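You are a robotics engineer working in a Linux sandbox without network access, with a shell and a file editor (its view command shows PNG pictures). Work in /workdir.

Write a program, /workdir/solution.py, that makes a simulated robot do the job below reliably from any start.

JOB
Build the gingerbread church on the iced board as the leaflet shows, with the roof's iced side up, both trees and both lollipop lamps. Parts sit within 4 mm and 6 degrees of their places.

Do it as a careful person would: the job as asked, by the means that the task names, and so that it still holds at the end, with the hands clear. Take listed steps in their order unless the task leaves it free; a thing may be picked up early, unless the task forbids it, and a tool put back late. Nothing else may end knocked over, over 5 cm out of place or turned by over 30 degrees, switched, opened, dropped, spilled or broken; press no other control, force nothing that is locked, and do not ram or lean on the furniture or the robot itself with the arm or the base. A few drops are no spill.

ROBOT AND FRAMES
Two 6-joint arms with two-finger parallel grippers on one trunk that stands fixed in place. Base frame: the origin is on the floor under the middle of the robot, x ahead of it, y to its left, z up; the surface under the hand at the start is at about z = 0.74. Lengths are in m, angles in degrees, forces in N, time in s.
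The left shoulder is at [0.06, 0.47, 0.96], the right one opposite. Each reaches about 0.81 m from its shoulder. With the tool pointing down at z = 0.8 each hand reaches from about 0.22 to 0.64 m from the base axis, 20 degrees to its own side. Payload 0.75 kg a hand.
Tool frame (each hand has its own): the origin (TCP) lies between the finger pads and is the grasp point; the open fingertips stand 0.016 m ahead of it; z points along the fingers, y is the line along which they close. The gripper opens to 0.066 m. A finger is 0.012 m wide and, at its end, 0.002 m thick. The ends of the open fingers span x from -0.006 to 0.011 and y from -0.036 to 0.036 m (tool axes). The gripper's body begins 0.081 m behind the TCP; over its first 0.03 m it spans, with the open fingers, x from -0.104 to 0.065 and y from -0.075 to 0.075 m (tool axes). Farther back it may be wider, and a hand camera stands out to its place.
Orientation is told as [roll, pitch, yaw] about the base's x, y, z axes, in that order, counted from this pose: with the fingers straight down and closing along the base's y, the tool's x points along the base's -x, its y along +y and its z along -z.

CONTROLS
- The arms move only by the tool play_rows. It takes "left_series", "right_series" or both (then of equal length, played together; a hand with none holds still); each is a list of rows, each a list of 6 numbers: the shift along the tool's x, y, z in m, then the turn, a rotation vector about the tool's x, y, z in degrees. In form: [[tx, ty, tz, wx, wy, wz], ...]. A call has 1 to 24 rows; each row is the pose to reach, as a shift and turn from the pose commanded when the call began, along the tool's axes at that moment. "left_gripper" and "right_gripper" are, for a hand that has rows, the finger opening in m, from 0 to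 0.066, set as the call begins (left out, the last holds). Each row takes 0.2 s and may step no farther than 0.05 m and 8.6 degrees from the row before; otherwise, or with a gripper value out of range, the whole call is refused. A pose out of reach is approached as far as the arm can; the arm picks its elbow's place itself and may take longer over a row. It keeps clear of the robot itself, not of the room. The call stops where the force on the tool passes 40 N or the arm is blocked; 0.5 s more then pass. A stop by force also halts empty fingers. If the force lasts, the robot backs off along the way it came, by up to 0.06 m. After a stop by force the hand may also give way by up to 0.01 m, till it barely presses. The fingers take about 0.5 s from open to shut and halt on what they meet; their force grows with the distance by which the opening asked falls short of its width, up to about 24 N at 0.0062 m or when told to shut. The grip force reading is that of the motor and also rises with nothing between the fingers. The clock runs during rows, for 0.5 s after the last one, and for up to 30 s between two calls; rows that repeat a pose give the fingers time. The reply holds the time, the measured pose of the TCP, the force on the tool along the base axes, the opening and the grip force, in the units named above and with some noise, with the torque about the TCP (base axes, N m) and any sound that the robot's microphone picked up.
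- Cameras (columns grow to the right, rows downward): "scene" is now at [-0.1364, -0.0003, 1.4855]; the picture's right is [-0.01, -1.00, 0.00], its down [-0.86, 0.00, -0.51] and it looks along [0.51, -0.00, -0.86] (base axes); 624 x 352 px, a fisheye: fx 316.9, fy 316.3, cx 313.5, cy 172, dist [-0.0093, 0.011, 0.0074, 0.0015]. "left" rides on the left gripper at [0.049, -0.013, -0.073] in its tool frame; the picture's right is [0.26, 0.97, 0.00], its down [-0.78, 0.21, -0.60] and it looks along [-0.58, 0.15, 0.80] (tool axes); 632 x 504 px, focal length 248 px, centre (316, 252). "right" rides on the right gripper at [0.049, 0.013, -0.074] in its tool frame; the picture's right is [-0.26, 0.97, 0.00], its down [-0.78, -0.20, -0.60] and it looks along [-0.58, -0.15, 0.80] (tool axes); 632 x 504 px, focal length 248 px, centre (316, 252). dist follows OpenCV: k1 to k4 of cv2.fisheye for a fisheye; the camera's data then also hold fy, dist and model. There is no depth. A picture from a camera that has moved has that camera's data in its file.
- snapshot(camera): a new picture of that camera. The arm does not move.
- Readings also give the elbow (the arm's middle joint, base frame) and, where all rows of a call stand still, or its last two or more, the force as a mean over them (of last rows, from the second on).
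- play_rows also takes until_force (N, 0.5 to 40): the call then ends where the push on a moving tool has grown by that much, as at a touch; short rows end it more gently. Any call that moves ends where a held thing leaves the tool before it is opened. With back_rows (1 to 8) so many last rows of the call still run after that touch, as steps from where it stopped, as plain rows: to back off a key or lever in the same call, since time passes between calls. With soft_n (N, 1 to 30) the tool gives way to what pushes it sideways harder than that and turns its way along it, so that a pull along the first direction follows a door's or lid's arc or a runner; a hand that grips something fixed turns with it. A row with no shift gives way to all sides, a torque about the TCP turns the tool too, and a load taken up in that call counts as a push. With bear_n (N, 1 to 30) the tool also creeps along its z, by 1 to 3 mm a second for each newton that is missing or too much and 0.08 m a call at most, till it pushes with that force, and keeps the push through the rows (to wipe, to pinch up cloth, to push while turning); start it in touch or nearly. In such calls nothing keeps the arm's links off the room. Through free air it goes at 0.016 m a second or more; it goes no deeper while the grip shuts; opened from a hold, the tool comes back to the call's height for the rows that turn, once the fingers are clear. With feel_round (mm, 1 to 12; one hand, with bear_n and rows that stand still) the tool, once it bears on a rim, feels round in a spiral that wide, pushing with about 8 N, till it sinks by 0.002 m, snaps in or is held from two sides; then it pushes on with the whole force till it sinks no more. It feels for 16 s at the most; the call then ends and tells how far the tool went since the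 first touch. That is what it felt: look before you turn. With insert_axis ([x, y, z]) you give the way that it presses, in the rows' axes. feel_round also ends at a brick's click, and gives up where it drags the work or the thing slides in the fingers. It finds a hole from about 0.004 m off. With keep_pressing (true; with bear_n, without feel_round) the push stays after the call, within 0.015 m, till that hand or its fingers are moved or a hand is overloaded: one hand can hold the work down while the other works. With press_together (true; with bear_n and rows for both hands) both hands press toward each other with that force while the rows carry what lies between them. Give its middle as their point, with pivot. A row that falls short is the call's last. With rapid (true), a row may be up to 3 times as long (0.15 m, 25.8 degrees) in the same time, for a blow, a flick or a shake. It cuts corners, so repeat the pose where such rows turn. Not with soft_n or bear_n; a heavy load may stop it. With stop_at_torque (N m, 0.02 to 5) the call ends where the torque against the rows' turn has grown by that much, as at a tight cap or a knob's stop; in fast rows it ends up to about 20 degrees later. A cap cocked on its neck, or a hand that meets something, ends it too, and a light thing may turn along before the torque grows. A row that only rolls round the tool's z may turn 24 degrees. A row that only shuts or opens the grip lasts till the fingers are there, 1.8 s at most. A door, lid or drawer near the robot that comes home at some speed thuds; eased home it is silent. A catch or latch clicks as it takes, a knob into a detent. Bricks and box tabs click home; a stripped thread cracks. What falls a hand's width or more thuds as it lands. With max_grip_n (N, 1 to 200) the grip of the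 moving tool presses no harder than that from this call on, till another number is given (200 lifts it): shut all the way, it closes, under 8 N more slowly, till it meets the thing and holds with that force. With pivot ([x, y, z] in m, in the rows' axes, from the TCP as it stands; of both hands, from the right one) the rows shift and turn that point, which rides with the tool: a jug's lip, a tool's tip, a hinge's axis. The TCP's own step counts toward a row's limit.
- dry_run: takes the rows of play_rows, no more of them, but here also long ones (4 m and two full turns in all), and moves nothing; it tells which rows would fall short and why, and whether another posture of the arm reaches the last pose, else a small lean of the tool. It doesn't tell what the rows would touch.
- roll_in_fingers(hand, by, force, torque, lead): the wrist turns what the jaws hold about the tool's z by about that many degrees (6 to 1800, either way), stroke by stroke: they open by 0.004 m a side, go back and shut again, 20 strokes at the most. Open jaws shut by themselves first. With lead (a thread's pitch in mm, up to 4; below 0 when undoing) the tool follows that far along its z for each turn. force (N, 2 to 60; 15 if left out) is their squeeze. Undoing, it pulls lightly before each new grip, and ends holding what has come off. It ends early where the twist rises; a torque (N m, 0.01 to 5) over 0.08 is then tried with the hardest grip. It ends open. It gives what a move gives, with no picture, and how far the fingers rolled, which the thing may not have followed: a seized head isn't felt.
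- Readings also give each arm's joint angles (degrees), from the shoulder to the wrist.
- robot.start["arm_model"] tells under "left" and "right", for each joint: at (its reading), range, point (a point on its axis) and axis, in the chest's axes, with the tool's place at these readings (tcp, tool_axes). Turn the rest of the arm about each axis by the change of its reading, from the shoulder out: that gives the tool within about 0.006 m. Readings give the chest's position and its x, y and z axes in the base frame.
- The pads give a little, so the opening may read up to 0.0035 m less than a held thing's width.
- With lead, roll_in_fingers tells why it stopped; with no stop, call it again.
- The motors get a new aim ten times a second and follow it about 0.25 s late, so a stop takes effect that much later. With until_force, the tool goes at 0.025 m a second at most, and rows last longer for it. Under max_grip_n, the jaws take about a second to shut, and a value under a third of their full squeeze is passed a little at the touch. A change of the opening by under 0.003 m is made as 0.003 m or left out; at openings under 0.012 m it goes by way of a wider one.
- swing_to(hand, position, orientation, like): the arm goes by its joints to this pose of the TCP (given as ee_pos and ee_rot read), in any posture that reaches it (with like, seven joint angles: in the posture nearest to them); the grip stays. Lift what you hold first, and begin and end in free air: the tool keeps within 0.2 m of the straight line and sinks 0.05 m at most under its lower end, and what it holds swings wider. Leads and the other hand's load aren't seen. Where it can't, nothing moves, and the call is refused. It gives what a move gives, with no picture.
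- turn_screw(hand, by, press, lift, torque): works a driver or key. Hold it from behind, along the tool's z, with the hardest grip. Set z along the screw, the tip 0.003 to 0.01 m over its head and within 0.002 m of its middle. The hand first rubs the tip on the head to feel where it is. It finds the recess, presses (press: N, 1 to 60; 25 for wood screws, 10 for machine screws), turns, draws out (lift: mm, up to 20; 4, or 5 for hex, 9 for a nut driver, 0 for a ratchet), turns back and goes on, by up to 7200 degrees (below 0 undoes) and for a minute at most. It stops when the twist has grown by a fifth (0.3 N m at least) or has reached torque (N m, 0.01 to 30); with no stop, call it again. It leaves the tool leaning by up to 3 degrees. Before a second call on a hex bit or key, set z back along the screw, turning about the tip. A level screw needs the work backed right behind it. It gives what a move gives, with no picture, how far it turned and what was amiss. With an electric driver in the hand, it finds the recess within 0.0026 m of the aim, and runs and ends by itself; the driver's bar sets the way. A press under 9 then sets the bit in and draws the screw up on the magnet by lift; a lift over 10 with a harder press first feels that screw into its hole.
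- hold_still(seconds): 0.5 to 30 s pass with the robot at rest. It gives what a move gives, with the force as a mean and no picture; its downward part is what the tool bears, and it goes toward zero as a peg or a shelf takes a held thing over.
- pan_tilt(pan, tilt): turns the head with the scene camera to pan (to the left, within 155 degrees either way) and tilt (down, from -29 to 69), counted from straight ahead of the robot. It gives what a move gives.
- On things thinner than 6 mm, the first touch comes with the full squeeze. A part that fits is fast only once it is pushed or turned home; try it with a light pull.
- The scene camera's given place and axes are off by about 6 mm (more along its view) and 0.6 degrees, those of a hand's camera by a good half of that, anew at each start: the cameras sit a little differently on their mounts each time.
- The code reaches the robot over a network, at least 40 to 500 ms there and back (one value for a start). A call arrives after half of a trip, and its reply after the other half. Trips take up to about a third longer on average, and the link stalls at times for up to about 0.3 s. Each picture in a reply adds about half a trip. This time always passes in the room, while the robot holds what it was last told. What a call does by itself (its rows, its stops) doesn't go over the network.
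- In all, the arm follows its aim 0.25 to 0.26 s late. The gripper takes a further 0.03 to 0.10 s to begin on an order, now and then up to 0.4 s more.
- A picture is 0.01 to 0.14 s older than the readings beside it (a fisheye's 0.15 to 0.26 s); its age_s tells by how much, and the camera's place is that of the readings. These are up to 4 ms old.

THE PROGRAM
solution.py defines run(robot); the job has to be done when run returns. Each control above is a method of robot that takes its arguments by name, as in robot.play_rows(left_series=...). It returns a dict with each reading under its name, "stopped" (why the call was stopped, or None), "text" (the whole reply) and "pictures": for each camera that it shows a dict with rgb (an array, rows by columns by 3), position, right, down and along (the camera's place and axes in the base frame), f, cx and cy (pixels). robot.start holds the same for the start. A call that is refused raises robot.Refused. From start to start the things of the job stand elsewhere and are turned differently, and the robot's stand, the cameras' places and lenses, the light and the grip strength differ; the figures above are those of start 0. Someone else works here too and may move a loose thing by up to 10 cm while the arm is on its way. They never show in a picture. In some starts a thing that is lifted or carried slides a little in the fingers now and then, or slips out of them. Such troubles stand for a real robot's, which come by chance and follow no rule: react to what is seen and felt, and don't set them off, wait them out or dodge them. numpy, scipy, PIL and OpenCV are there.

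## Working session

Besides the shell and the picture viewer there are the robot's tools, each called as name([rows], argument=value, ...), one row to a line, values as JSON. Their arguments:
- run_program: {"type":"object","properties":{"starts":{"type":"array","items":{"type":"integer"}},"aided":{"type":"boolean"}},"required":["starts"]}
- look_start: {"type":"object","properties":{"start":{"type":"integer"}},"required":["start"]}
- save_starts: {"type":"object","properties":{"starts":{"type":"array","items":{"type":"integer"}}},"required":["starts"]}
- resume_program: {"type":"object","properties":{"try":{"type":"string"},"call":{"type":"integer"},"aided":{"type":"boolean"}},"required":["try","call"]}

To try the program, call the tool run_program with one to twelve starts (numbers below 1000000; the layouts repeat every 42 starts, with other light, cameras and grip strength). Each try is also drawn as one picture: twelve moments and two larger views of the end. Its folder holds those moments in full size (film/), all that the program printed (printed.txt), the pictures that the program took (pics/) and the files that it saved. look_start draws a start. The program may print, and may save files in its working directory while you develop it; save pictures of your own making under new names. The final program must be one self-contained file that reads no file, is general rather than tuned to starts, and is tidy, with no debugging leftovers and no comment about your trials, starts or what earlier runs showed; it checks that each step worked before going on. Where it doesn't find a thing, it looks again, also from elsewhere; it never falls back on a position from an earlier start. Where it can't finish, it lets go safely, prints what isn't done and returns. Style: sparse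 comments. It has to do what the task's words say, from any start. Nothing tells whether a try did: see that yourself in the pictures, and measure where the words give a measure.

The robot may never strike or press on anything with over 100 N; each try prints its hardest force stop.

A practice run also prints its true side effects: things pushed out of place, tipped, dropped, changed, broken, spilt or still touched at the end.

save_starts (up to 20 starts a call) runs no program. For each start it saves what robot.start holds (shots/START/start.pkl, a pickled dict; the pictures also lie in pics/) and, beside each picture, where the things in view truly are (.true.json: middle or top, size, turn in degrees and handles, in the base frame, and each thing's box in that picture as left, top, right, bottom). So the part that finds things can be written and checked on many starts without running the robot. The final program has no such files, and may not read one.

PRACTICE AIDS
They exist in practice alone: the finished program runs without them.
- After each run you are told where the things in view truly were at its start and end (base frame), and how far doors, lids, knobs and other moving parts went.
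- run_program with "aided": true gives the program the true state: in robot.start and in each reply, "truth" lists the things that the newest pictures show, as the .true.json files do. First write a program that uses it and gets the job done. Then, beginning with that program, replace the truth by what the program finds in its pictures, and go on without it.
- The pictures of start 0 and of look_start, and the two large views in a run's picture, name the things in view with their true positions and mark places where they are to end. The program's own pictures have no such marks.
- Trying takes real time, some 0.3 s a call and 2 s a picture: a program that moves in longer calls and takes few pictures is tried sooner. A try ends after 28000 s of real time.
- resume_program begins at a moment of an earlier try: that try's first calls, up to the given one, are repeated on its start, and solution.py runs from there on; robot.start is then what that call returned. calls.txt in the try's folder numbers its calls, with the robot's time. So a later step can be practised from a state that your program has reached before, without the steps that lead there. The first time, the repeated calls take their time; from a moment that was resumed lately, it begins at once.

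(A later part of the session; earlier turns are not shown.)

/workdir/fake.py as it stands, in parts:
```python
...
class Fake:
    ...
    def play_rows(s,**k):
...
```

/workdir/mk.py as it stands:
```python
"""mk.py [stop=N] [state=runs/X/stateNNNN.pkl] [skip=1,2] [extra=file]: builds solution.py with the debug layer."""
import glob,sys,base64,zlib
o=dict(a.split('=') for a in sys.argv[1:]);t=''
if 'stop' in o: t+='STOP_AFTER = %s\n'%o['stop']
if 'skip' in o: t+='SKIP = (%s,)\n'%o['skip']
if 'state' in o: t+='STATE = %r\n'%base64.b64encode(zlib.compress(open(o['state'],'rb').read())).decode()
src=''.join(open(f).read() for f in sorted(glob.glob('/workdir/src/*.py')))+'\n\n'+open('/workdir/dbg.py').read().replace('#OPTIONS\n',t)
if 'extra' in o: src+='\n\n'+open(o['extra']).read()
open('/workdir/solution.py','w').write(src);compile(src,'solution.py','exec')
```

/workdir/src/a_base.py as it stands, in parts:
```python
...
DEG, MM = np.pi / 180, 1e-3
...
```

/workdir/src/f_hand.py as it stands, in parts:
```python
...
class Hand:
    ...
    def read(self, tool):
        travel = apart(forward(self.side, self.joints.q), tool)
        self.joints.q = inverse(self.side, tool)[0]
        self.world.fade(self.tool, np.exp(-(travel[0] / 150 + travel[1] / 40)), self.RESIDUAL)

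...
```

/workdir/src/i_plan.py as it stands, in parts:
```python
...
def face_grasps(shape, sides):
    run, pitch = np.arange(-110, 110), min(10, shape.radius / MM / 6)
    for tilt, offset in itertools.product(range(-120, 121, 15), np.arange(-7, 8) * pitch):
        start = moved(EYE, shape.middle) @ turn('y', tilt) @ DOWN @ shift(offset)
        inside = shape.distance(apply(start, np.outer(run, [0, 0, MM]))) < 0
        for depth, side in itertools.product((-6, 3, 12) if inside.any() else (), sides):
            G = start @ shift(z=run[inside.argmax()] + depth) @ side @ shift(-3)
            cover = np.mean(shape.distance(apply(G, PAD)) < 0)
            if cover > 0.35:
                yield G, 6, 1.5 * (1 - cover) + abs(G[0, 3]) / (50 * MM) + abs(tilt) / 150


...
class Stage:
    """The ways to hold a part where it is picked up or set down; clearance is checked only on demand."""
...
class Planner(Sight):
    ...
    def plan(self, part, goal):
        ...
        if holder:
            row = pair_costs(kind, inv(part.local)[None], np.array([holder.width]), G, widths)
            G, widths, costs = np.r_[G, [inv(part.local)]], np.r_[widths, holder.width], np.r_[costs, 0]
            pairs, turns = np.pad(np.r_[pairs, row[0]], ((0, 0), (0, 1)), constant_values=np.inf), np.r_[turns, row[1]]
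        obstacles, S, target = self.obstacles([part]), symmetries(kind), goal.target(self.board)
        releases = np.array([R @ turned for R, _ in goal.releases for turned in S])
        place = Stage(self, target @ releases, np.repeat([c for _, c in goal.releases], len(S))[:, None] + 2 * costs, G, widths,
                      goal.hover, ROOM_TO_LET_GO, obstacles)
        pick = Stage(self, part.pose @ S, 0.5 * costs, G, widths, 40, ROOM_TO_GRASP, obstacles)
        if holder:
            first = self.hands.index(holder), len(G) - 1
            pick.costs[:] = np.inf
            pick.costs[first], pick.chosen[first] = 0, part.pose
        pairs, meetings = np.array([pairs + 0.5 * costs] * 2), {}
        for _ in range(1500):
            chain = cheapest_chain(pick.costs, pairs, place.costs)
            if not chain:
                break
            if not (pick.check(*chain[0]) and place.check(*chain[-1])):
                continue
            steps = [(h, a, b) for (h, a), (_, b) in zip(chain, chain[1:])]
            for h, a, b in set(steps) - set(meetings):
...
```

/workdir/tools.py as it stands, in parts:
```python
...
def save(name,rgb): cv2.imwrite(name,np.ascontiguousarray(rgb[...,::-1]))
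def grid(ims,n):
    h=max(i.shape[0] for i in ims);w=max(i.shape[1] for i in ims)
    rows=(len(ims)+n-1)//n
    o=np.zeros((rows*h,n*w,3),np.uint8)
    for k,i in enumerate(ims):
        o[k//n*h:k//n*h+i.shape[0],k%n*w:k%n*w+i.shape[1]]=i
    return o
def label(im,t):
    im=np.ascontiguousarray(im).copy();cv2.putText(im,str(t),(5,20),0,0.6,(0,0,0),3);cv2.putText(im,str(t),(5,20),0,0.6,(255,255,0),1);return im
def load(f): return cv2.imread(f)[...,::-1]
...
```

```bash
cd /workdir && grep -E "placed" runs/020_start3/log.txt; awk '/===== 4/,/Traceback/' runs/020_start3/log.txt | cut -c1-190; cat tmp/f0.txt
```

```text
  66   152   94 placed 0 gable [ -0.2   0.9  -0.6 mm   0.6   0.0  -1.0 deg] true-est [4.79 3.07 0.64]
  91   210  125 placed 1 gable [ -0.4  -0.6  -0.6 mm  -0.4   0.1  -0.3 deg] true-est [4.54 2.99 0.73]
 118   272  163 placed 2 nave wall [  2.0  -0.2  -0.5 mm  -1.0  -0.1  -0.1 deg] true-est [4.67 3.11 0.73]
 144   331  193 placed 3 nave wall [ -0.2  -1.2  -0.5 mm  -1.5  -0.2   0.2 deg] true-est [5.32 2.43 0.77]
 169   393  230 placed 4 lower tower wall [ -0.1   1.0  -0.5 mm   0.2   0.1   0.2 deg] true-est [3.54 2.74 0.39]
 144   331  193 ===== 4 lower tower wall
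 144   331  194 plan r [  1.   0. 114.] dir [ 0.71 -0.   -0.71] release [  0.0   0.0   0.0 mm   0.0  -0.0   0.0 deg] 
 147   341  197 look r bo0:62/83 ritr2:68/130 nawa3:48/48 nawa4:53/74 ga6:62/83 lotowa10:75/191 lotowa11:80/160 uptowa12:82/121 lotrha14:72/76 lotrha15:67/34 ca19:61/67 sp20:85/13 
 148   342  198 grip r 22 -> 22.0 
 149   344  198 line r off [ -0.0  -1.8  -0.2 mm  -0.2   0.1  -0.3 deg] f [-4.1 -4.3  1.7]  
 150   347  199 line r off [  1.5  -0.6   0.5 mm   0.4  -0.4  -0.0 deg] f [-3.9 -2.8  0.5]  
 151   348  200 grip r 0 -> 3.6 
 151   348  200 take lower tower wall [  1.2  -0.0   1.0 mm   0.0   0.4  -0.0 deg] (6.4s)
 152   351  201 line r off [ -0.6  -0.9  -3.8 mm  -0.2   0.2  -0.2 deg] f [-0.8 -0.9 -3.9]  
 153   351  203 look r ritr2:69/42 lotowa10:66/72 lotowa11:83/142 uptowa12:82/156 
 153   351  203 plan r [  1.   0. 117.] dir [ 0.68 -0.03 -0.73] release [  0.0   0.0   0.0 mm   0.0   0.0  -0.0 deg] 
 155   358  208 look r bo0:65/82 letr1:69/338 nawa3:76/199 nawa4:65/53 ga5:55/100 ga6:78/159 lotowa10:76/73 
 155   358  208 uncertainty 2.93 
 157   365  214 look l bo0:72/230 letr1:63/214 nawa3:53/24 ropa7:58/108 caca9:58/95 lotowa10:52/281 lo21:73/102 lo22:57/85 
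 157   365  214 uncertainty 0.53 
 159   369  218 look l bo0:69/261 letr1:65/220 nawa3:50/102 nawa4:77/32 ga5:43/158 ga6:79/12 ropa7:56/75 caca9:61/138 lotowa10:56/359 lo21:73/97 lo22:61/80 
 160   371  220 line r off [  1.3  -1.4  -4.7 mm  -0.6  -0.0  -0.0 deg] f [ 5.2 14.5 -1.9] part [  2.6   1.4   6.4 mm   0.0  -0.6  -0.0 deg] 
 161   373  221 line r off [ -0.1   0.5   1.5 mm  -0.1  -0.1   0.1 deg] f [0.5 4.5 4.3] part [ -0.3   0.0  -0.5 mm   0.1  -0.1   0.1 deg] 
 163   376  222 grip r 15 -> 14.6 
 164   378  223 line r off [  1.2  -1.5  -5.2 mm  -0.2   0.1   0.1 deg] f [ 4.3 12.8 -1.6]  
 165   378  224 look l bo0:72/230 letr1:66/223 nawa3:53/107 nawa4:77/37 ga5:43/164 ga6:79/13 ropa7:59/81 caca9:65/132 lotowa10:61/400 lo21:73/92 lo22:70/73 
 166   378  226 look r bo0:67/66 letr1:60/369 nawa3:82/191 nawa4:67/14 ga5:51/97 ga6:71/157 lotowa10:75/162 
 169   393  230 placed 4 lower tower wall [ -0.1   1.0  -0.5 mm   0.2   0.1   0.2 deg] true-est [3.54 2.74 0.39]
 169   393  230 checkpoint 169
 169   393  230 ===== 5 lower tower wall
 169   393  231 plan r [-37.   0. 122.] dir [ 0.87 -0.   -0.5 ] > l [  4.   0. 116.] dir [-0.5   0.   -0.87] release [  0.0   0.0   0.0 mm  -0.0   0.0 -180.0 deg] 
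 171   399  234 look r ritr2:63/180 lotowa11:64/214 uptowa12:79/279 uptowa13:77/343 
 172   401  234 grip r 22 -> 21.4 
 173   403  235 line r off [ -0.6   1.2  -0.2 mm   0.3   0.2   0.3 deg] f [-4.3 -3.1  1.5]  
 174   405  236 line r off [ -0.1   0.7  -0.5 mm  -0.2  -0.1   0.5 deg] f [-3.1 -3.1  1.9]  
 175   407  236 grip r 0 -> 3.4 
 175   407  236 take lower tower wall [  0.5   0.0   0.5 mm   0.0   0.0  -0.0 deg] (5.3s)
 176   409  238 !! play_rows stopped in row 9 (right hand): the held thing left the tool; the commanded pose is now the measured one None clock: 409.4 | left_ee_pos: [0.3679, 0.4552, 1.0725]
 176   409  238 line r off [ -0.0  -0.1  -0.6 mm  -0.5   0.1   0.1 deg] f [-0.5 -1.2 -0.2]  
 177   409  239 look r ritr2:79/43 lotowa11:25/193 uptowa12:76/264 uptowa13:76/138 
 177   409  239 plan r [-37.   0. 121.] dir [ 0.87 -0.   -0.5 ] > l [  4.  -0. 116.] dir [-0.5   0.   -0.87] release [  0.0   0.0   0.0 mm  -0.0  -0.0 -180.0 deg] 
 183   432  247 look l nawa3:85/76 ga5:78/29 ga6:78/72 lotowa10:72/88 lotowa11:13/337 
 184   434  247 grip l 22 -> 22.0 
 185   436  248 line l off [  1.6  -1.2  -4.4 mm   0.7   0.3   0.5 deg] f [-0.8 -7.5 -1.6]  
 186   438  248 line l off [  0.3  -1.0  -1.2 mm  -0.0   0.2   0.4 deg] f [ 0.  -5.8 -1.7]  
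 187   439  249 grip l 0 -> 0.0 
 188   441  249 grip l 22 -> 22.0 
 189   444  250 line l off [  0.8  -0.9  -1.6 mm   0.4   0.1   0.1 deg] f [ 0.6  1.  -3.1]  
 189   444  250 FAILED in take the fingers missed the lower tower wall
 189   444  250 Traceback (most recent call last):
0 bx 0.511->0.390 by 0.04 L L L L RL RL RL R L L R L(10) R R R R L LRL R R calls 453 rows 5037 75s
1 bx 0.439->0.350 by 0.12 L L L L RL RL RL RL L L L L(8) R R R noview R L LR R R calls 442 rows 4807 62s
2 bx 0.505->0.388 by 0.03 L LR L L R RL RL R L L R L(9) R R R R FAILED no way to carry the lollipop calls 336 rows 3613 53s
3 bx 0.405->0.350 by 0.03 L L L L R RL R R L L R L(10) R R R R L LR R R calls 421 rows 4574 58s
```

```bash
cd /workdir && cat > sh.py <<'E'
import sys,glob
from tools import *
run=glob.glob('runs/%s*'%sys.argv[1])[0];sc=float(sys.argv[2]);n=int(sys.argv[3])
ims=[]
for a in sys.argv[4:]:
    a,*crop=a.split(':')
    f=(glob.glob(f'{run}/v{int(a):04d}.jpg') if a.isdigit() else glob.glob(f'{run}/**/{a}*',recursive=True))[0];im=load(f)
    if '/pics/' in f and 'scene' not in f: im=im[::-1,::-1]
    if crop: x,y,w,h=map(int,crop[0].split(','));im=im[y:y+h,x:x+w]
    ims.append(label(cv2.resize(np.ascontiguousarray(im),None,fx=sc,fy=sc,interpolation=cv2.INTER_AREA if sc<1 else cv2.INTER_CUBIC),a))
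save('tmp/a.png',grid(ims,n))
E
python3 sh.py 020 0.62 2 171 177 165 166; ls runs/020_start3 | head -30
```

```text
calls.txt
film
film.png
log.txt
pics
printed.txt
solution.py
state0042.pkl
state0066.pkl
state0091.pkl
state0118.pkl
state0144.pkl
state0169.pkl
v0006.jpg
v0008.jpg
v0010.jpg
v0012.jpg
v0014.jpg
v0016.jpg
v0019.jpg
v0021.jpg
v0023.jpg
v0025.jpg
v0027.jpg
v0029.jpg
v0032.jpg
v0041.jpg
v0044.jpg
v0050.jpg
v0053.jpg
```

View /workdir/tmp/a.png

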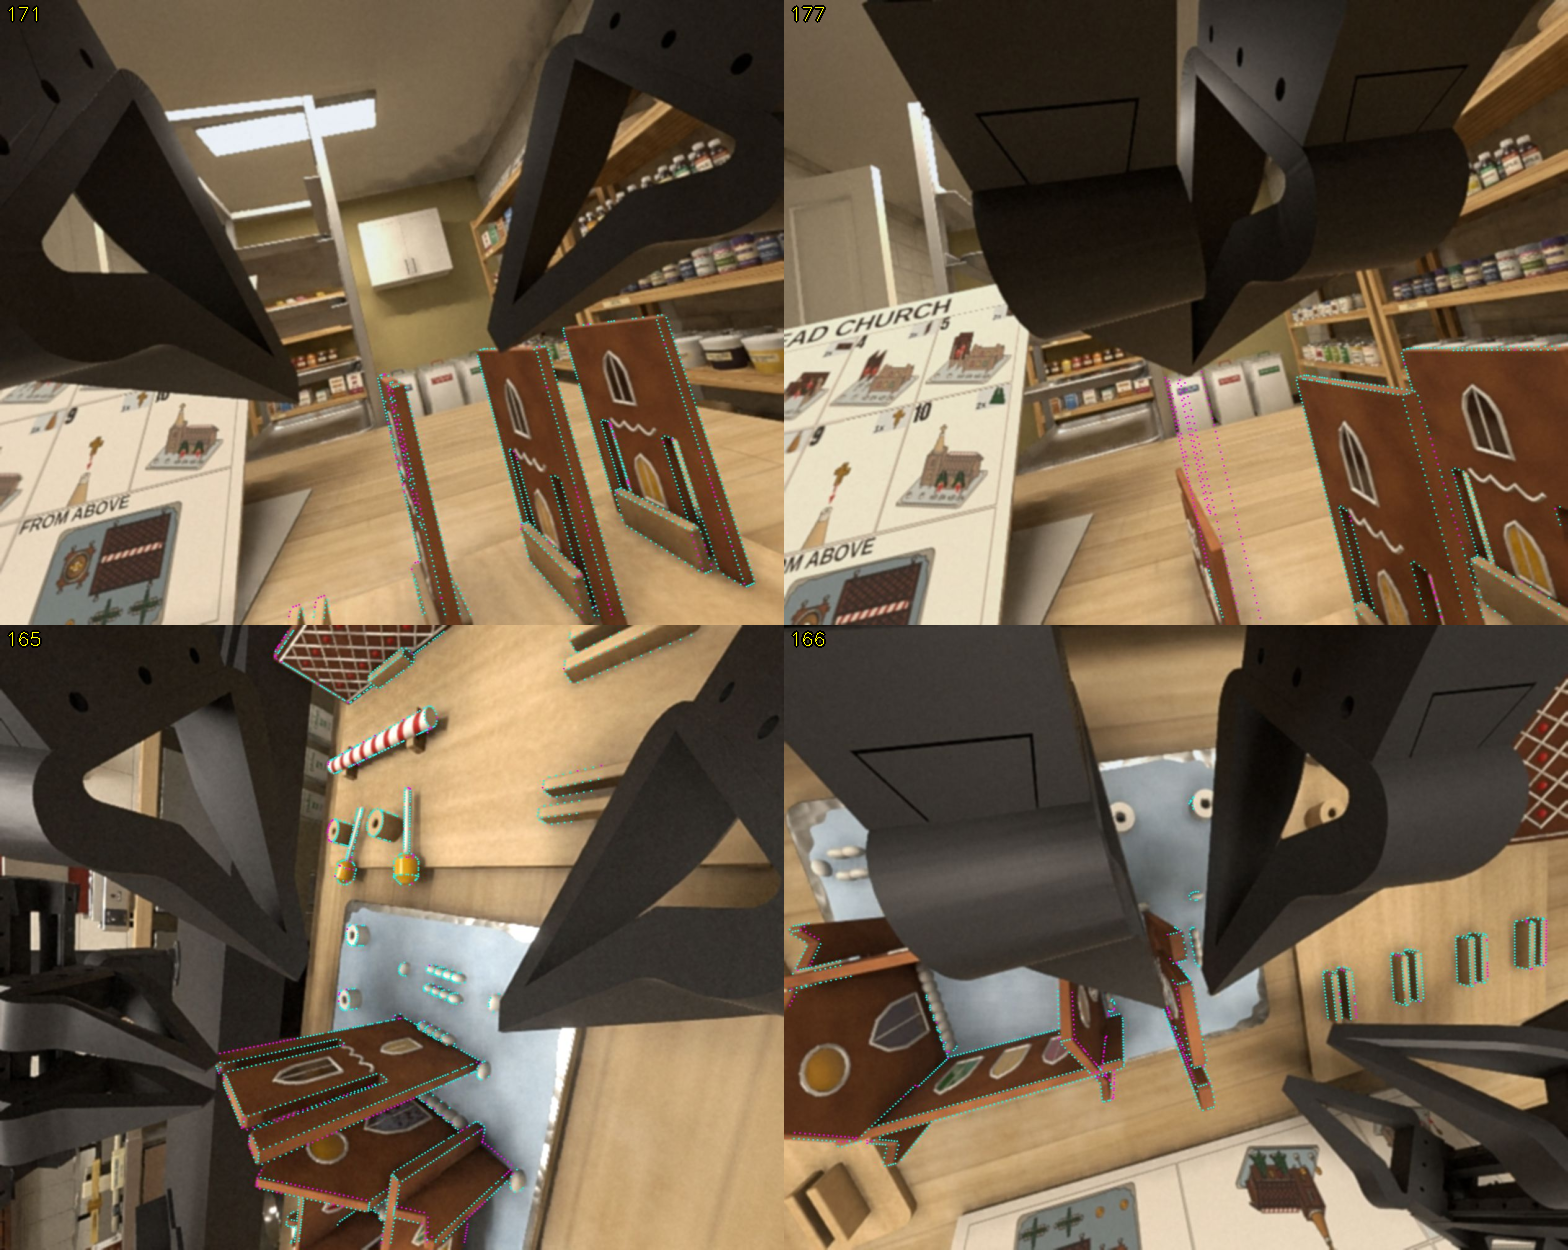

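```bash
cd /workdir && python3 - <<'E'
p='src/i_plan.py';s=open(p).read()
s=s.replace("""            if cover > 0.35:
                yield G, 6, 1.5 * (1 - cover) + abs(G[0, 3]) / (50 * MM) + abs(tilt) / 150""","""            if cover > 0.45:
                yield G, 6, 6 * (1 - cover) ** 2 + abs(G[0, 3]) / (50 * MM) + abs(tilt) / 150""")
s=s.replace("pick = Stage(self, part.pose @ S, 0.5 * costs,","pick = Stage(self, part.pose @ S, 0.7 * costs,").replace("pairs + 0.5 * costs","pairs + 0.7 * costs")
open(p,'w').write(s)
E
python3 mk.py state=runs/020_start3/state0169.pkl; sed -n 165,172p runs/020_start3/calls.txt; cat tmp/f0.txt
```

```text
165 378.5 s snapshot
166 379.4 s snapshot
167 385.2 s play_rows
168 390.8 s play_rows
169 392.9 s play_rows
170 399.2 s play_rows
171 399.3 s snapshot
172 400.9 s play_rows
0 bx 0.511->0.390 by 0.04 L L L L RL RL RL R L L R L(10) R R R R L LRL R R calls 453 rows 5037 75s
1 bx 0.439->0.350 by 0.12 L L L L RL RL RL RL L L L L(8) R R R noview R L LR R R calls 442 rows 4807 62s
2 bx 0.505->0.388 by 0.03 L LR L L R RL RL R L L R L(9) R R R R FAILED no way to carry the lollipop calls 336 rows 3613 53s
3 bx 0.405->0.350 by 0.03 L L L L R RL R R L L R L(10) R R R R L LR R R calls 421 rows 4574 58s
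4 bx 0.512->0.392 by 0.08 L L L L RL RL RL RL L L L L(7) R R R R L LR R R calls 441 rows 4710 53s
```

resume_program(try="020_start3", call=169, aided=true)

```text
start 3: the program ran to its end; ended at 955 s after 223 calls; force stops 0; side effects: church cap broken; picture: runs/021_start3/film.png
truly, at the start (base frame, m): iced cake board middle [0.405, 0.03, 0.751], turned -90.0 degrees; gingerbread gable middle [0.46, 0.43, 0.804], turned 0.0 degrees; nave wall middle [0.46, 0.296, 0.781], turned 0.0 degrees; roof panel middle [0.29, 0.43, 0.785], turned 0.0 degrees; tower wall middle [0.506, -0.162, 0.81], turned 5.0 degrees; tower wall middle [0.517, -0.296, 0.81], turned 5.0 degrees; cookie tree half middle [0.391, -0.172, 0.779], turned 5.0 degrees; cookie tree half middle [0.402, -0.306, 0.785], turned 5.0 degrees; lollipop middle [0.267, 0.218, 0.757], turned -19.0 degrees; gingerbread gable middle [0.46, 0.364, 0.804], turned 0.0 degrees; nave wall middle [0.46, 0.23, 0.781], turned 0.0 degrees; roof panel middle [0.29, 0.364, 0.785], turned 0.0 degrees; tower wall middle [0.511, -0.228, 0.81], turned 5.0 degrees; tower wall middle [0.523, -0.362, 0.81], turned 5.0 degrees; cookie tree half middle [0.397, -0.238, 0.779], turned 5.0 degrees; cookie tree half middle [0.408, -0.371, 0.785], turned 5.0 degrees
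truly, at the end (base frame, m): iced cake board middle [0.361, 0.029, 0.751], turned -90.0 degrees; gingerbread gable middle [0.39, -0.07, 0.806], turned 180.0 degrees; nave wall middle [0.349, -0.014, 0.783], turned 89.0 degrees; roof panel middle [0.361, -0.016, 0.836], turned -90.0 degrees; tower wall middle [0.39, 0.142, 0.767], turned -3.0 degrees; tower wall middle [0.403, 0.169, 0.762], turned -9.0 degrees; cookie tree half middle [0.391, -0.172, 0.779], turned 5.0 degrees; cookie tree half middle [0.402, -0.306, 0.785], turned 5.0 degrees; lollipop middle [0.267, 0.218, 0.757], turned -19.0 degrees; gingerbread gable middle [0.39, 0.04, 0.806], turned 0.0 degrees; nave wall middle [0.429, -0.015, 0.783], turned 90.0 degrees; roof panel middle [0.42, -0.02, 0.836], turned 90.0 degrees; tower wall middle [0.393, 0.187, 0.755], turned 178.0 degrees; tower wall middle [0.462, 0.095, 0.76], turned -90.0 degrees; cookie tree half middle [0.397, -0.238, 0.779], turned 5.0 degrees; cookie tree half middle [0.408, -0.371, 0.785], turned 5.0 degrees
 hand, release: (hand, goal, release))(*self.carry(part, goal)))
                                                              ~~~~~~~~~~^^^^^^^^^^^^
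  File "solution.py", line 1541, in carry
    self.take(hand, part, G, width)
    ~~~~~~~~~^^^^^^^^^^^^^^^^^^^^^^
  File "solution.py", line 1651, in outer
    r = inner(s, *a, **k)
  File "solution.py", line 1526, in take
    self.close_on(hand, part, G, width)
    ~~~~~~~~~~~~~^^^^^^^^^^^^^^^^^^^^^^
  File "solution.py", line 1523, in close_on
    raise Failed('the fingers missed the ' + body.kind)
<run_path>.Failed: the fingers missed the cap

calls 392 real 389 s cpu 97
```

```bash
cd /workdir && cat > lg.sh <<'E'
#!/bin/bash
# lg.sh RUN from to : compact log
awk -v a=${2:-0} -v b=${3:-99999} '$1>=a && $1<=b' runs/$1*/log.txt | sed -E 's/ +/ /g; s/ (bo0|letr1|ritr2):[0-9]+\/[0-9]+//2g; s/^ ?([0-9]+) [0-9]+ [0-9]+/\1/; s/\[ /[/g' | cut -c1-${W:-170}
E
chmod +x lg.sh; ./lg.sh 021 | grep -v -E "grip|uncert|checkp|off.*\] $"
```

```text
169 ===== 5 lower tower wall
169 plan r [-21. 0. 101.] dir [0.87 -0. -0.5 ] > l [4. 0. 116.] dir [-0.5 0. -0.87] release [0.0 0.0 0.0 mm -0.0 0.0 -180.0 deg] 
172 look r ritr2:57/220 lotowa11:65/229 uptowa12:78/271 uptowa13:75/320 
176 take lower tower wall [0.8 -0.0 1.5 mm 0.0 0.1 0.0 deg] (7.7s)
178 look r ritr2:75/33 lotowa11:71/146 uptowa12:75/256 uptowa13:83/45 
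178 plan r [-23. -0. 101.] dir [0.9 0.02 -0.44] > l [4. 0. 116.] dir [-0.5 -0. -0.87] release [0.0 0.0 0.0 mm -0.0 0.0 -180.0 deg] 
182 look l ga5:74/132 lotowa10:72/169 lotowa11:51/258 
186 take lower tower wall [-0.5 0.0 0.1 mm 0.0 0.1 0.0 deg] (8.5s)
191 look l bo0:68/244 nawa3:78/94 nawa4:54/71 ga5:71/132 ga6:73/88 lotowa10:72/140 lotowa11:56/234 
191 plan l [6. 0. 116.] dir [-0.37 0.02 -0.93] release [0.0 0.0 0.0 mm 0.0 -0.0 180.0 deg] 
194 look l bo0:61/104 nawa3:78/99 ga5:65/115 ga6:79/18 caca9:64/15 lotowa10:62/311 lotowa11:59/225 lo21:75/130 
196 look r bo0:40/228 nawa3:79/111 nawa4:68/221 ga5:76/124 ga6:56/198 lotowa10:67/359 lotowa11:18/191 lo21:76/71 lo22:54/82 
199 look r bo0:49/323 nawa3:73/90 nawa4:49/192 ga5:66/242 ga6:55/123 lotowa10:72/320 lotowa11:10/156 
203 look l bo0:59/108 nawa3:75/82 ga5:68/104 lotowa10:62/299 lotowa11:60/227 lo21:77/129 
204 look r bo0:46/325 nawa3:74/84 nawa4:48/196 ga5:66/239 ga6:55/112 lotowa10:68/320 lotowa11:10/122 
208 look l bo0:47/124 nawa3:74/75 ga5:69/99 lotowa10:61/297 lotowa11:62/234 lo21:77/132 
209 look r bo0:49/319 nawa3:73/85 nawa4:49/192 ga5:67/236 ga6:58/103 lotowa10:68/325 lotowa11:12/118 
213 look l bo0:45/109 nawa3:69/67 ga5:70/96 lotowa10:60/293 lotowa11:60/228 lo21:78/111 
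214 look r bo0:48/325 nawa3:72/81 nawa4:48/193 ga5:65/242 ga6:56/99 lotowa10:67/320 lotowa11:12/118 
218 look l bo0:48/109 nawa3:75/64 ga5:68/79 lotowa10:62/284 lotowa11:59/225 lo21:77/92 
219 look r bo0:49/324 nawa3:73/83 nawa4:49/192 ga5:66/239 ga6:52/99 lotowa10:65/314 lotowa11:32/142 
223 look l bo0:50/113 nawa3:76/62 ga5:68/75 lotowa10:64/280 lotowa11:59/220 lo21:79/85 
224 look r bo0:47/320 nawa3:73/80 nawa4:48/191 ga5:66/245 ga6:52/95 lotowa10:66/316 lotowa11:28/152 
228 look l bo0:46/109 nawa3:72/56 ga5:67/73 lotowa10:62/278 lotowa11:57/212 lo21:80/36 
229 look r bo0:47/326 nawa3:73/80 nawa4:47/194 ga5:65/241 ga6:55/94 lotowa10:72/300 lotowa11:41/145 
233 look l bo0:54/80 nawa3:79/29 ga5:73/68 lotowa10:63/275 lotowa11:62/194 
234 look r bo0:47/325 nawa3:74/81 nawa4:48/189 ga5:64/237 ga6:53/93 lotowa10:73/311 lotowa11:73/124 
240 look r bo0:48/329 nawa3:73/82 nawa4:47/190 ga5:64/236 ga6:51/93 lotowa10:69/321 lotowa11:12/178 
241 look l bo0:46/94 nawa3:67/133 ga5:63/112 ga6:60/42 lotowa10:67/302 lotowa11:24/179 
243 placed 5 lower tower wall [-0.0 -0.0 0.0 mm -0.0 0.0 0.0 deg] true-est [2.74 -36.05 -0.01]
243 ===== 6 upper tower wall
243 plan r [-29. 0. 106.] dir [0.87 -0. -0.5 ] > l [-2. 0. 121.] dir [-0.26 -0. -0.97] release [0.0 0.0 0.0 mm 0.0 0.0 180.0 deg] (6.5s)
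246 look r ritr2:56/160 uptowa12:67/215 uptowa13:77/284 
250 take upper tower wall [-1.3 0.0 0.0 mm 0.0 0.0 0.0 deg] (7.5s)
252 look r ritr2:75/18 uptowa12:67/184 uptowa13:73/278 
252 plan r [-30. -0. 106.] dir [0.86 0.01 -0.51] > l [-2. 0. 121.] dir [-0.26 -0. -0.97] release [0.0 0.0 0.0 mm 0.0 -0.0 180.0 deg] 
258 look l bo0:54/239 nawa4:81/132 ga5:63/83 ga6:66/50 lotowa10:62/137 lotowa11:13/149 uptowa12:50/105 
262 take upper tower wall [-1.5 0.0 0.6 mm 0.0 -0.1 -0.0 deg] (10.1s)
267 look l bo0:69/275 nawa3:70/149 nawa4:82/225 ga5:70/143 ga6:64/127 lotowa10:71/144 lotowa11:12/68 uptowa12:41/43 
267 plan l [1. 1. 123.] dir [-0.28 -0.02 -0.96] release [0.0 0.0 0.0 mm 0.0 -0.0 180.0 deg] 
271 look l bo0:63/305 nawa3:53/89 nawa4:55/162 ga5:68/136 ga6:73/47 lotowa10:80/56 uptowa12:41/45 
273 look r bo0:43/271 nawa3:47/39 nawa4:76/183 ga5:65/200 ga6:20/39 lotowa10:69/355 lotowa11:16/309 uptowa12:19/212 lo21:79/86 
275 look r bo0:49/440 nawa3:78/100 nawa4:67/163 ga5:73/167 ga6:77/70 lotowa10:71/262 lotowa11:17/281 uptowa12:19/390 
281 look l bo0:59/238 nawa3:42/100 nawa4:39/140 ga5:21/195 lotowa10:16/72 uptowa12:42/45 
282 look r bo0:45/436 nawa3:63/92 nawa4:61/163 ga5:27/164 ga6:76/61 lotowa10:11/200 lotowa11:23/200 uptowa12:30/158 
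289 look r bo0:47/433 nawa3:68/81 nawa4:56/165 ga5:25/158 ga6:31/61 lotowa10:17/197 lotowa11:24/236 uptowa12:11/129 
290 look l bo0:63/313 nawa3:51/72 nawa4:48/155 ga5:20/188 lotowa10:3/124 lotowa11:7/75 uptowa12:20/72 
292 placed 6 upper tower wall [-0.4 0.2 0.0 mm -0.0 0.0 0.5 deg] true-est [-14.56 40.7 -44.92]
292 ===== 7 upper tower wall
292 plan r [-32. 0. 89.] dir [0.87 -0. -0.5 ] > l [3. 0. 121.] dir [0. -0. -1.] release [0.0 0.0 0.0 mm -0.0 -0.0 0.0 deg] 
295 look r ritr2:52/356 uptowa13:71/244 uptrha16:76/116 uptrha17:70/103 
299 take upper tower wall [-0.3 -0.0 2.5 mm 0.0 -0.1 -0.0 deg] (7.4s)
301 look r ritr2:36/17 uptowa13:70/142 
301 plan r [-32. 0. 90.] dir [0.88 -0.01 -0.48] > l [3. 0. 121.] dir [-0. -0. -1.] release [0.0 0.0 0.0 mm 0.0 -0.0 0.0 deg] 
306 look l nawa3:42/150 nawa4:53/116 ga5:12/105 ga6:20/96 lotowa10:15/67 lotowa11:16/116 uptowa12:28/75 uptowa13:70/125 
310 take upper tower wall [1.1 0.0 0.7 mm 0.0 0.1 0.0 deg] (8.7s)
314 look l bo0:28/108 nawa3:51/106 nawa4:53/133 ga5:20/88 ga6:24/157 uptowa13:68/69 
314 plan l [3. 0. 122.] dir [-0.02 -0.02 -1. ] release [0.0 0.0 0.0 mm 0.0 -0.0 0.0 deg] 
317 look l bo0:61/181 nawa3:77/15 nawa4:64/33 ga5:30/82 lotowa10:5/52 lotowa11:15/61 uptowa12:31/76 uptowa13:35/71 lo21:74/32 
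320 look r bo0:50/239 nawa4:66/99 ga5:32/155 lotowa10:24/221 lotowa11:31/155 uptowa12:8/113 uptowa13:58/319 
322 look r bo0:55/316 nawa3:61/89 nawa4:76/112 ga5:22/110 ga6:40/30 caca9:66/125 lotowa10:9/112 lotowa11:12/130 uptowa12:30/45 uptowa13:67/212 lo21:80/85 lo22:67/86 
331 look r bo0:60/289 nawa3:59/84 nawa4:76/111 ga5:24/130 ga6:40/30 caca9:64/94 lotowa10:12/83 lotowa11:16/120 uptowa12:28/76 uptowa13:37/158 lo21:74/82 lo22:65/83 
332 look l bo0:49/196 nawa4:54/13 ga5:30/49 ga6:8/42 lotowa10:8/120 lotowa11:30/81 uptowa12:25/97 uptowa13:35/73 
335 placed 7 upper tower wall [-3.6 -5.1 -1.3 mm 2.9 -3.2 -1.6 deg] true-est [30.93 32.6 -43.28]
335 ===== 8 roof panel
335 plan l [-3. 0. 61.] dir [-0. -0. -1.] release [0.0 0.0 0.4 mm 1.0 -0.0 -0.0 deg] (5.2s)
338 look l letr1:53/149 ropa7:73/203 ropa8:70/78 caca9:66/115 lo21:61/138 lo22:78/104 
342 take roof panel [0.3 0.0 0.2 mm -0.0 -0.1 0.0 deg] (7.1s)
344 look l letr1:59/198 ropa7:80/85 ropa8:71/110 caca9:70/109 lo21:65/139 lo22:79/104 
344 plan l [-3. 0. 61.] dir [0.01 0.02 -1. ] release [0.0 0.0 0.4 mm 1.0 -0.0 0.0 deg] 
347 look l bo0:23/100 nawa3:56/148 nawa4:52/104 ga5:18/63 ga6:51/40 ropa7:80/86 
349 look r bo0:57/140 nawa4:57/76 ga5:36/27 ga6:13/90 ropa7:38/173 lotrha14:77/22 ca19:72/192 sp20:80/44 
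355 look r bo0:56/148 nawa4:39/144 ga5:35/28 ga6:10/103 ropa7:69/205 lotrha14:77/24 ca19:71/191 sp20:83/43 
356 look l bo0:37/154 nawa3:6/114 nawa4:55/126 ga5:5/87 ga6:9/14 ropa7:73/136 
359 placed 8 roof panel [0.5 5.4 0.6 mm 3.9 -0.1 -0.2 deg] true-est [6.52 2.53 2.28]
359 ===== 9 roof panel
359 plan l [-16. 0. 71.] dir [0.26 -0. -0.97] release [0.0 0.1 -0.4 mm 18.0 -0.0 -0.0 deg] 
361 look l letr1:61/303 ropa8:54/223 caca9:65/121 lo21:74/60 
365 take roof panel [-0.6 -0.0 0.7 mm 0.0 0.1 0.0 deg] (5.0s)
367 look l letr1:59/180 ropa8:55/97 caca9:60/100 lo21:79/42 
367 plan l [-16. -0. 72.] dir [0.24 -0.01 -0.97] release [0.0 0.1 -0.4 mm 18.0 -0.0 -0.0 deg] 
370 look l bo0:53/180 nawa4:9/128 ga5:5/108 ropa7:34/181 ropa8:37/96 
373 look r bo0:61/229 nawa4:70/82 ga5:53/71 ga6:18/80 ropa8:73/153 caca9:53/56 lotowa10:12/104 lotowa11:12/71 uptowa12:16/55 uptowa13:12/82 lotrha14:79/24 ca19:67/152 lo2
379 look r bo0:64/214 nawa4:68/64 ga5:51/55 ga6:66/63 ropa7:79/68 ropa8:71/193 caca9:56/45 lotowa10:9/133 lotowa11:16/68 uptowa12:13/108 uptowa13:11/75 lotrha14:77/25 ca1
380 look l bo0:64/247 nawa4:21/37 ga5:48/51 ropa7:38/202 ropa8:50/229 uptowa12:32/14 lotrha15:76/33 
383 placed 9 roof panel [1.0 1.6 0.1 mm 1.3 0.2 0.4 deg] true-est [4.86 2.74 0.72]
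383 ===== 10 cap
383 plan r [0. -0. 15.] dir [-0. 0.26 -0.97] > l [-0. 31. 9.] dir [0. -0.97 -0.26] > r [0. -9. 11.] dir [-0. 0.5 -0.87] release [0.0 0.0 0.0 mm 0.0 -0.0 90.0 deg] 
386 look r bo0:73/22 nawa4:13/75 ga6:34/29 lotrha14:67/64 ca19:74/212 sp20:85/31 
392 FAILED in take the fingers missed the cap
392 Traceback (most recent call last):
392 end [array([0.83, 0.05, -0.03, -3.15, 0.97, -3.92]), array([-0.21, 0.25, -0.07, -0.6 , 2.33, -1.31])]
```

```bash
cd /workdir && ./lg.sh 021 178 203; ./lg.sh 021 383 392; python3 sh.py 021 0.62 2 182 191 196 386
```

```text
178 look r ritr2:75/33 lotowa11:71/146 uptowa12:75/256 uptowa13:83/45 
178 plan r [-23. -0. 101.] dir [0.9 0.02 -0.44] > l [4. 0. 116.] dir [-0.5 -0. -0.87] release [0.0 0.0 0.0 mm -0.0 0.0 -180.0 deg] 
182 look l ga5:74/132 lotowa10:72/169 lotowa11:51/258 
183 grip l 22 -> 22.0 
184 line l off [1.5 0.3 -0.0 mm -0.1 -0.1 -0.0 deg] f [2.2 0. 2.6] 
185 line l off [-0.7 0.0 -0.5 mm -0.1 -0.0 0.2 deg] f [1.5 0.6 2.9] 
186 grip l 0 -> 1.8 
186 take lower tower wall [-0.5 0.0 0.1 mm 0.0 0.1 0.0 deg] (8.5s)
187 grip r 22 -> 21.8 
188 line r off [1.4 -0.1 -0.9 mm -0.1 0.2 -0.1 deg] f [1.1 6.4 -3.4] 
191 look l bo0:68/244 nawa3:78/94 nawa4:54/71 ga5:71/132 ga6:73/88 lotowa10:72/140 lotowa11:56/234 
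191 plan l [6. 0. 116.] dir [-0.37 0.02 -0.93] release [0.0 0.0 0.0 mm 0.0 -0.0 180.0 deg] 
194 look l bo0:61/104 nawa3:78/99 ga5:65/115 ga6:79/18 caca9:64/15 lotowa10:62/311 lotowa11:59/225 lo21:75/130 
194 uncertainty 0.89 
196 look r bo0:40/228 nawa3:79/111 nawa4:68/221 ga5:76/124 ga6:56/198 lotowa10:67/359 lotowa11:18/191 lo21:76/71 lo22:54/82 
196 uncertainty 0.89 
199 look r bo0:49/323 nawa3:73/90 nawa4:49/192 ga5:66/242 ga6:55/123 lotowa10:72/320 lotowa11:10/156 
200 line l off [-0.2 0.0 -0.0 mm 0.5 0.1 -0.2 deg] f [0.5 0.3 1.5] part [-1.0 -0.3 11.0 mm -0.1 0.5 -0.2 deg] 
201 line l off [5.2 -0.5 8.4 mm -0.5 -0.8 0.1 deg] f [1.1 -0.2 10.4] part [1.5 6.8 6.6 mm 0.8 -0.5 0.1 deg] 
202 line l off [0.4 -0.9 -0.7 mm -0.3 0.0 -0.2 deg] f [2.3 -2.1 -3.2] part [1.4 0.3 10.3 mm -0.0 -0.3 -0.2 deg] 
203 look l bo0:59/108 nawa3:75/82 ga5:68/104 lotowa10:62/299 lotowa11:60/227 lo21:77/129 
383 placed 9 roof panel [1.0 1.6 0.1 mm 1.3 0.2 0.4 deg] true-est [4.86 2.74 0.72]
383 checkpoint 383
383 ===== 10 cap
383 plan r [0. -0. 15.] dir [-0. 0.26 -0.97] > l [-0. 31. 9.] dir [0. -0.97 -0.26] > r [0. -9. 11.] dir [-0. 0.5 -0.87] release [0.0 0.0 0.0 mm 0.0 -0.0 90.0 deg] 
386 look r bo0:73/22 nawa4:13/75 ga6:34/29 lotrha14:67/64 ca19:74/212 sp20:85/31 
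387 grip r 66 -> 65.9 
388 line r off [-0.4 -1.5 0.3 mm 0.0 -0.1 -0.1 deg] f [2. 1.7 2.7] 
389 line r off [-0.5 -0.4 0.4 mm 0.1 -0.2 -0.1 deg] f [1.1 1. 1.6] 
390 grip r 0 -> 45.5 
391 grip r 66 -> 66.1 
392 line r off [-0.7 -0.4 -0.3 mm -0.1 0.5 0.4 deg] f [-1.2 0.2 -3.1] 
392 FAILED in take the fingers missed the cap
392 Traceback (most recent call last):
392 end [array([0.83, 0.05, -0.03, -3.15, 0.97, -3.92]), array([-0.21, 0.25, -0.07, -0.6 , 2.33, -1.31])]
```

View /workdir/tmp/a.png

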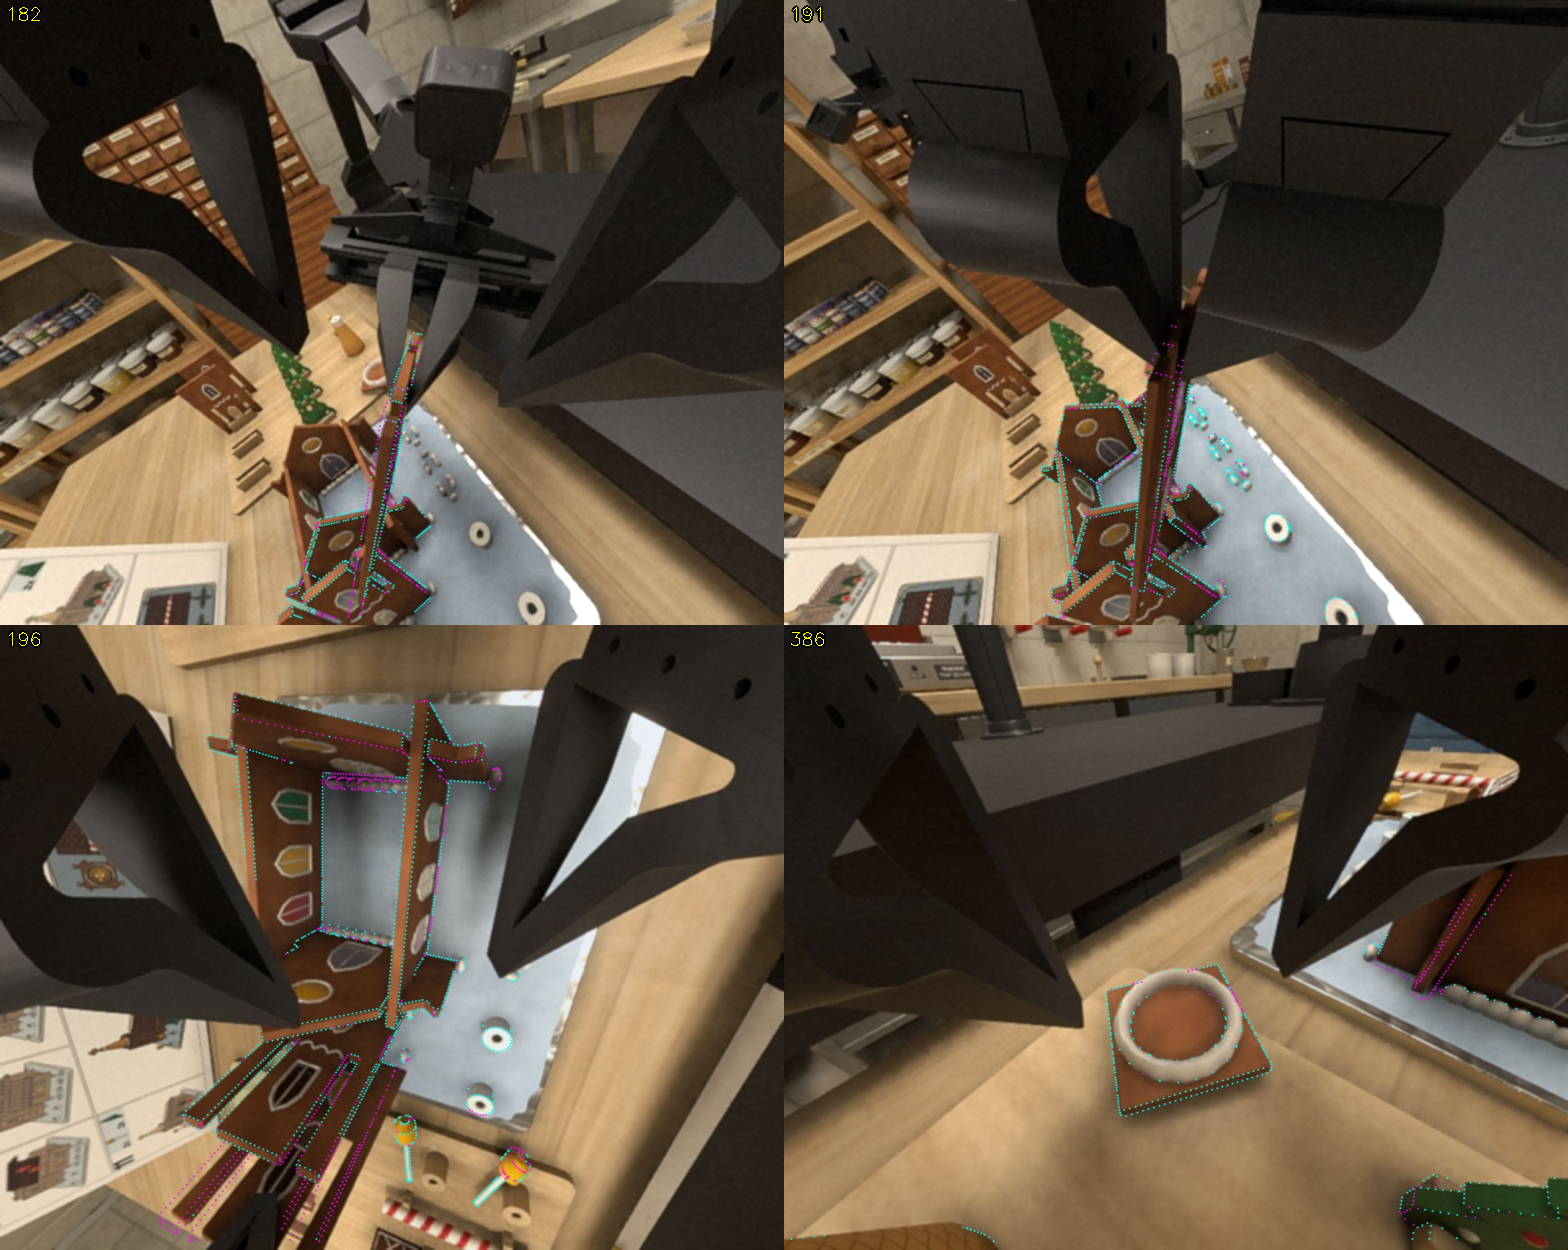

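```bash
cd /workdir && cat > solution.py <<'E'
def run(robot):
    still=[[0]*6]
    for n in (2,3,4,5,6,8,10,12,15):
        r=robot.play_rows(right_series=still*8,right_gripper=0,max_grip_n=n)
        extra=[l for l in r['text'].split('\n') if not l.startswith(('left','right_ee','right_j','right_el','right_t','right_ft','chest','head','clock','truth'))]
        print(n,r['stopped'],[e[:150] for e in extra], [k for k in r if k not in robot.start])
E
```

```text
(no output)
```

resume_program(try="021_start3", call=389)

```text
start 3: the program ran to its end; ended at 969 s after 9 calls; force stops 0; side effects: church cap is still touched; picture: runs/022_start3/film.png
truly, at the start (base frame, m): iced cake board middle [0.405, 0.03, 0.751], turned -90.0 degrees; gingerbread gable middle [0.46, 0.43, 0.804], turned 0.0 degrees; nave wall middle [0.46, 0.296, 0.781], turned 0.0 degrees; roof panel middle [0.29, 0.43, 0.785], turned 0.0 degrees; tower wall middle [0.506, -0.162, 0.81], turned 5.0 degrees; tower wall middle [0.517, -0.296, 0.81], turned 5.0 degrees; cookie tree half middle [0.391, -0.172, 0.779], turned 5.0 degrees; cookie tree half middle [0.402, -0.306, 0.785], turned 5.0 degrees; lollipop middle [0.267, 0.218, 0.757], turned -19.0 degrees; gingerbread gable middle [0.46, 0.364, 0.804], turned 0.0 degrees; nave wall middle [0.46, 0.23, 0.781], turned 0.0 degrees; roof panel middle [0.29, 0.364, 0.785], turned 0.0 degrees; tower wall middle [0.511, -0.228, 0.81], turned 5.0 degrees; tower wall middle [0.523, -0.362, 0.81], turned 5.0 degrees; cookie tree half middle [0.397, -0.238, 0.779], turned 5.0 degrees; cookie tree half middle [0.408, -0.371, 0.785], turned 5.0 degrees
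truly, at the end (base frame, m): iced cake board middle [0.363, 0.03, 0.751], turned -91.0 degrees; gingerbread gable middle [0.392, -0.073, 0.806], turned 179.0 degrees; nave wall middle [0.353, -0.017, 0.783], turned 89.0 degrees; roof panel middle [0.25, -0.033, 0.752], turned -95.0 degrees; tower wall middle [0.359, 0.073, 0.8], turned -40.0 degrees; tower wall middle [0.371, 0.078, 0.816], turned 98.0 degrees; cookie tree half middle [0.402, -0.306, 0.785], turned 5.0 degrees; lollipop middle [0.267, 0.218, 0.757], turned -19.0 degrees; gingerbread gable middle [0.394, 0.034, 0.806], turned -1.0 degrees; nave wall middle [0.433, -0.018, 0.783], turned 89.0 degrees; roof panel middle [0.423, -0.017, 0.836], turned 89.0 degrees; tower wall middle [0.403, 0.134, 0.769], turned 151.0 degrees; tower wall middle [0.344, 0.181, 0.762], turned 174.0 degrees; cookie tree half middle [0.408, -0.371, 0.785], turned 5.0 degrees; lollipop middle [0.327, 0.226, 0.754], turned 17.0 degrees; peppermint stick middle [0.29, 0.295, 0.762], turned 0.0 degrees
2 None ['right_mean force: [0.59, -0.01, 2.83]', 'right_opening: 0.0565', 'right_gripper_force: 2.8', "right joints allow a turn about the tool's z of: [290.0, -50.0]"] ['left_mean force', 'right_mean force']
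3 None ['right_mean force: [0.82, 0.22, 3.58]', 'right_opening: 0.0565', 'right_gripper_force: 2.7', "right joints allow a turn about the tool's z of: [290.0, -50.0]"] ['left_mean force', 'right_mean force']
4 None ['right_mean force: [1.1, 0.17, 3.34]', 'right_opening: 0.0565', 'right_gripper_force: 2.2', "right joints allow a turn about the tool's z of: [290.0, -50.0]"] ['left_mean force', 'right_mean force']
5 None ['right_mean force: [-0.37, -0.82, 2.84]', 'right_opening: 0.0556', 'right_gripper_force: 5.1', "right joints allow a turn about the tool's z of: [290.0, -50.0]"] ['left_mean force', 'right_mean force']
6 None ['right_mean force: [-0.39, -0.92, 3.61]', 'right_opening: 0.0556', 'right_gripper_force: 4.4', "right joints allow a turn about the tool's z of: [290.0, -50.0]"] ['left_mean force', 'right_mean force']
8 None ['right_mean force: [0.56, 0.26, 4.43]', 'right_opening: 0.0554', 'right_gripper_force: 5.8', "right joints allow a turn about the tool's z of: [290.0, -50.0]"] ['left_mean force', 'right_mean force']
10 None ['right_mean force: [0.51, -0.48, 5.07]', 'right_opening: 0.0549', 'right_gripper_force: 8.0', "right joints allow a turn about the tool's z of: [290.0, -50.0]"] ['left_mean force', 'right_mean force']
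12 None ['right_mean force: [1.31, 0.8, 5.43]', 'right_opening: 0.0542', 'right_gripper_force: 10.9', "right joints allow a turn about the tool's z of: [290.0, -50.0]"] ['left_mean force', 'right_mean force']
15 None ['right_mean force: [1.26, 0.65, 5.62]', 'right_opening: 0.0536', 'right_gripper_force: 14.7', "right joints allow a turn about the tool's z of: [290.0, -50.0]"] ['left_mean force', 'right_mean force']
```

```bash
cd /workdir; python3 sh.py 019 0.62 2 102 129 78 138; cat tmp/f0.txt | cut -c1-140
```

```text
0 bx 0.511->0.390 by 0.04 L L L L RL RL RL R L L R L(10) R R R R L LRL R R calls 453 rows 5037 75s
1 bx 0.439->0.350 by 0.12 L L L L RL RL RL RL L L L L(8) R R R noview R L LR R R calls 442 rows 4807 62s
2 bx 0.505->0.388 by 0.03 L LR L L R RL RL R L L R L(9) R R R R FAILED no way to carry the lollipop calls 336 rows 3613 53s
3 bx 0.405->0.350 by 0.03 L L L L R RL R R L L R L(10) R R R R L LR R R calls 421 rows 4574 58s
4 bx 0.512->0.392 by 0.08 L L L L RL RL RL RL L L L L(7) R R R R L LR R R calls 441 rows 4710 53s
5 bx 0.360->0.360 by 0.14 L L L L R R R R L L(9) R L(11) R RL L RL noview L L RL(10) RL(6) calls 421 rows 4420 102s
6 bx 0.502->0.390 by 0.04 L L L L RL RL RL RL L L RL L(9) R R R R FAILED no way to carry the lollipop calls 369 rows 4044 62s
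7 bx 0.405->0.350 by 0.13 L L L L RL RL RL RL L L L L(13) L RL R R L LR(6) R R calls 460 rows 5016 99s
8 bx 0.497->0.392 by 0.04 L L L L RL RL RL RL L L(6) R L(11) R R R R L LR R R calls 442 rows 4965 84s
9 bx 0.420->0.350 by 0.02 L L L L R R R R L L R L(15) R RL R R LR L R R calls 416 rows 4465 83s
10 bx 0.474->0.350 by 0.14 L L L L RL RL RL RL L L L L(18) L RL R R FAILED no way to carry the lollipop calls 364 rows 3933 108s
11 bx 0.517->0.388 by -0.06 L LR LR L R R R R L L(47) R L(40) R R R R L LR(6) R R calls 418 rows 4406 197s
12 bx 0.405->0.350 by 0.13 L L L L RL RL RL(7) RL(7) L L L L(22) L FAILED no way to carry the cross calls 308 rows 3388 114s
13 bx 0.462->0.390 by 0.03 L LR L L R RL RL(7) R L L(9) R L(19) R R R R LRL(7) L R R calls 439 rows 4653 124s
```

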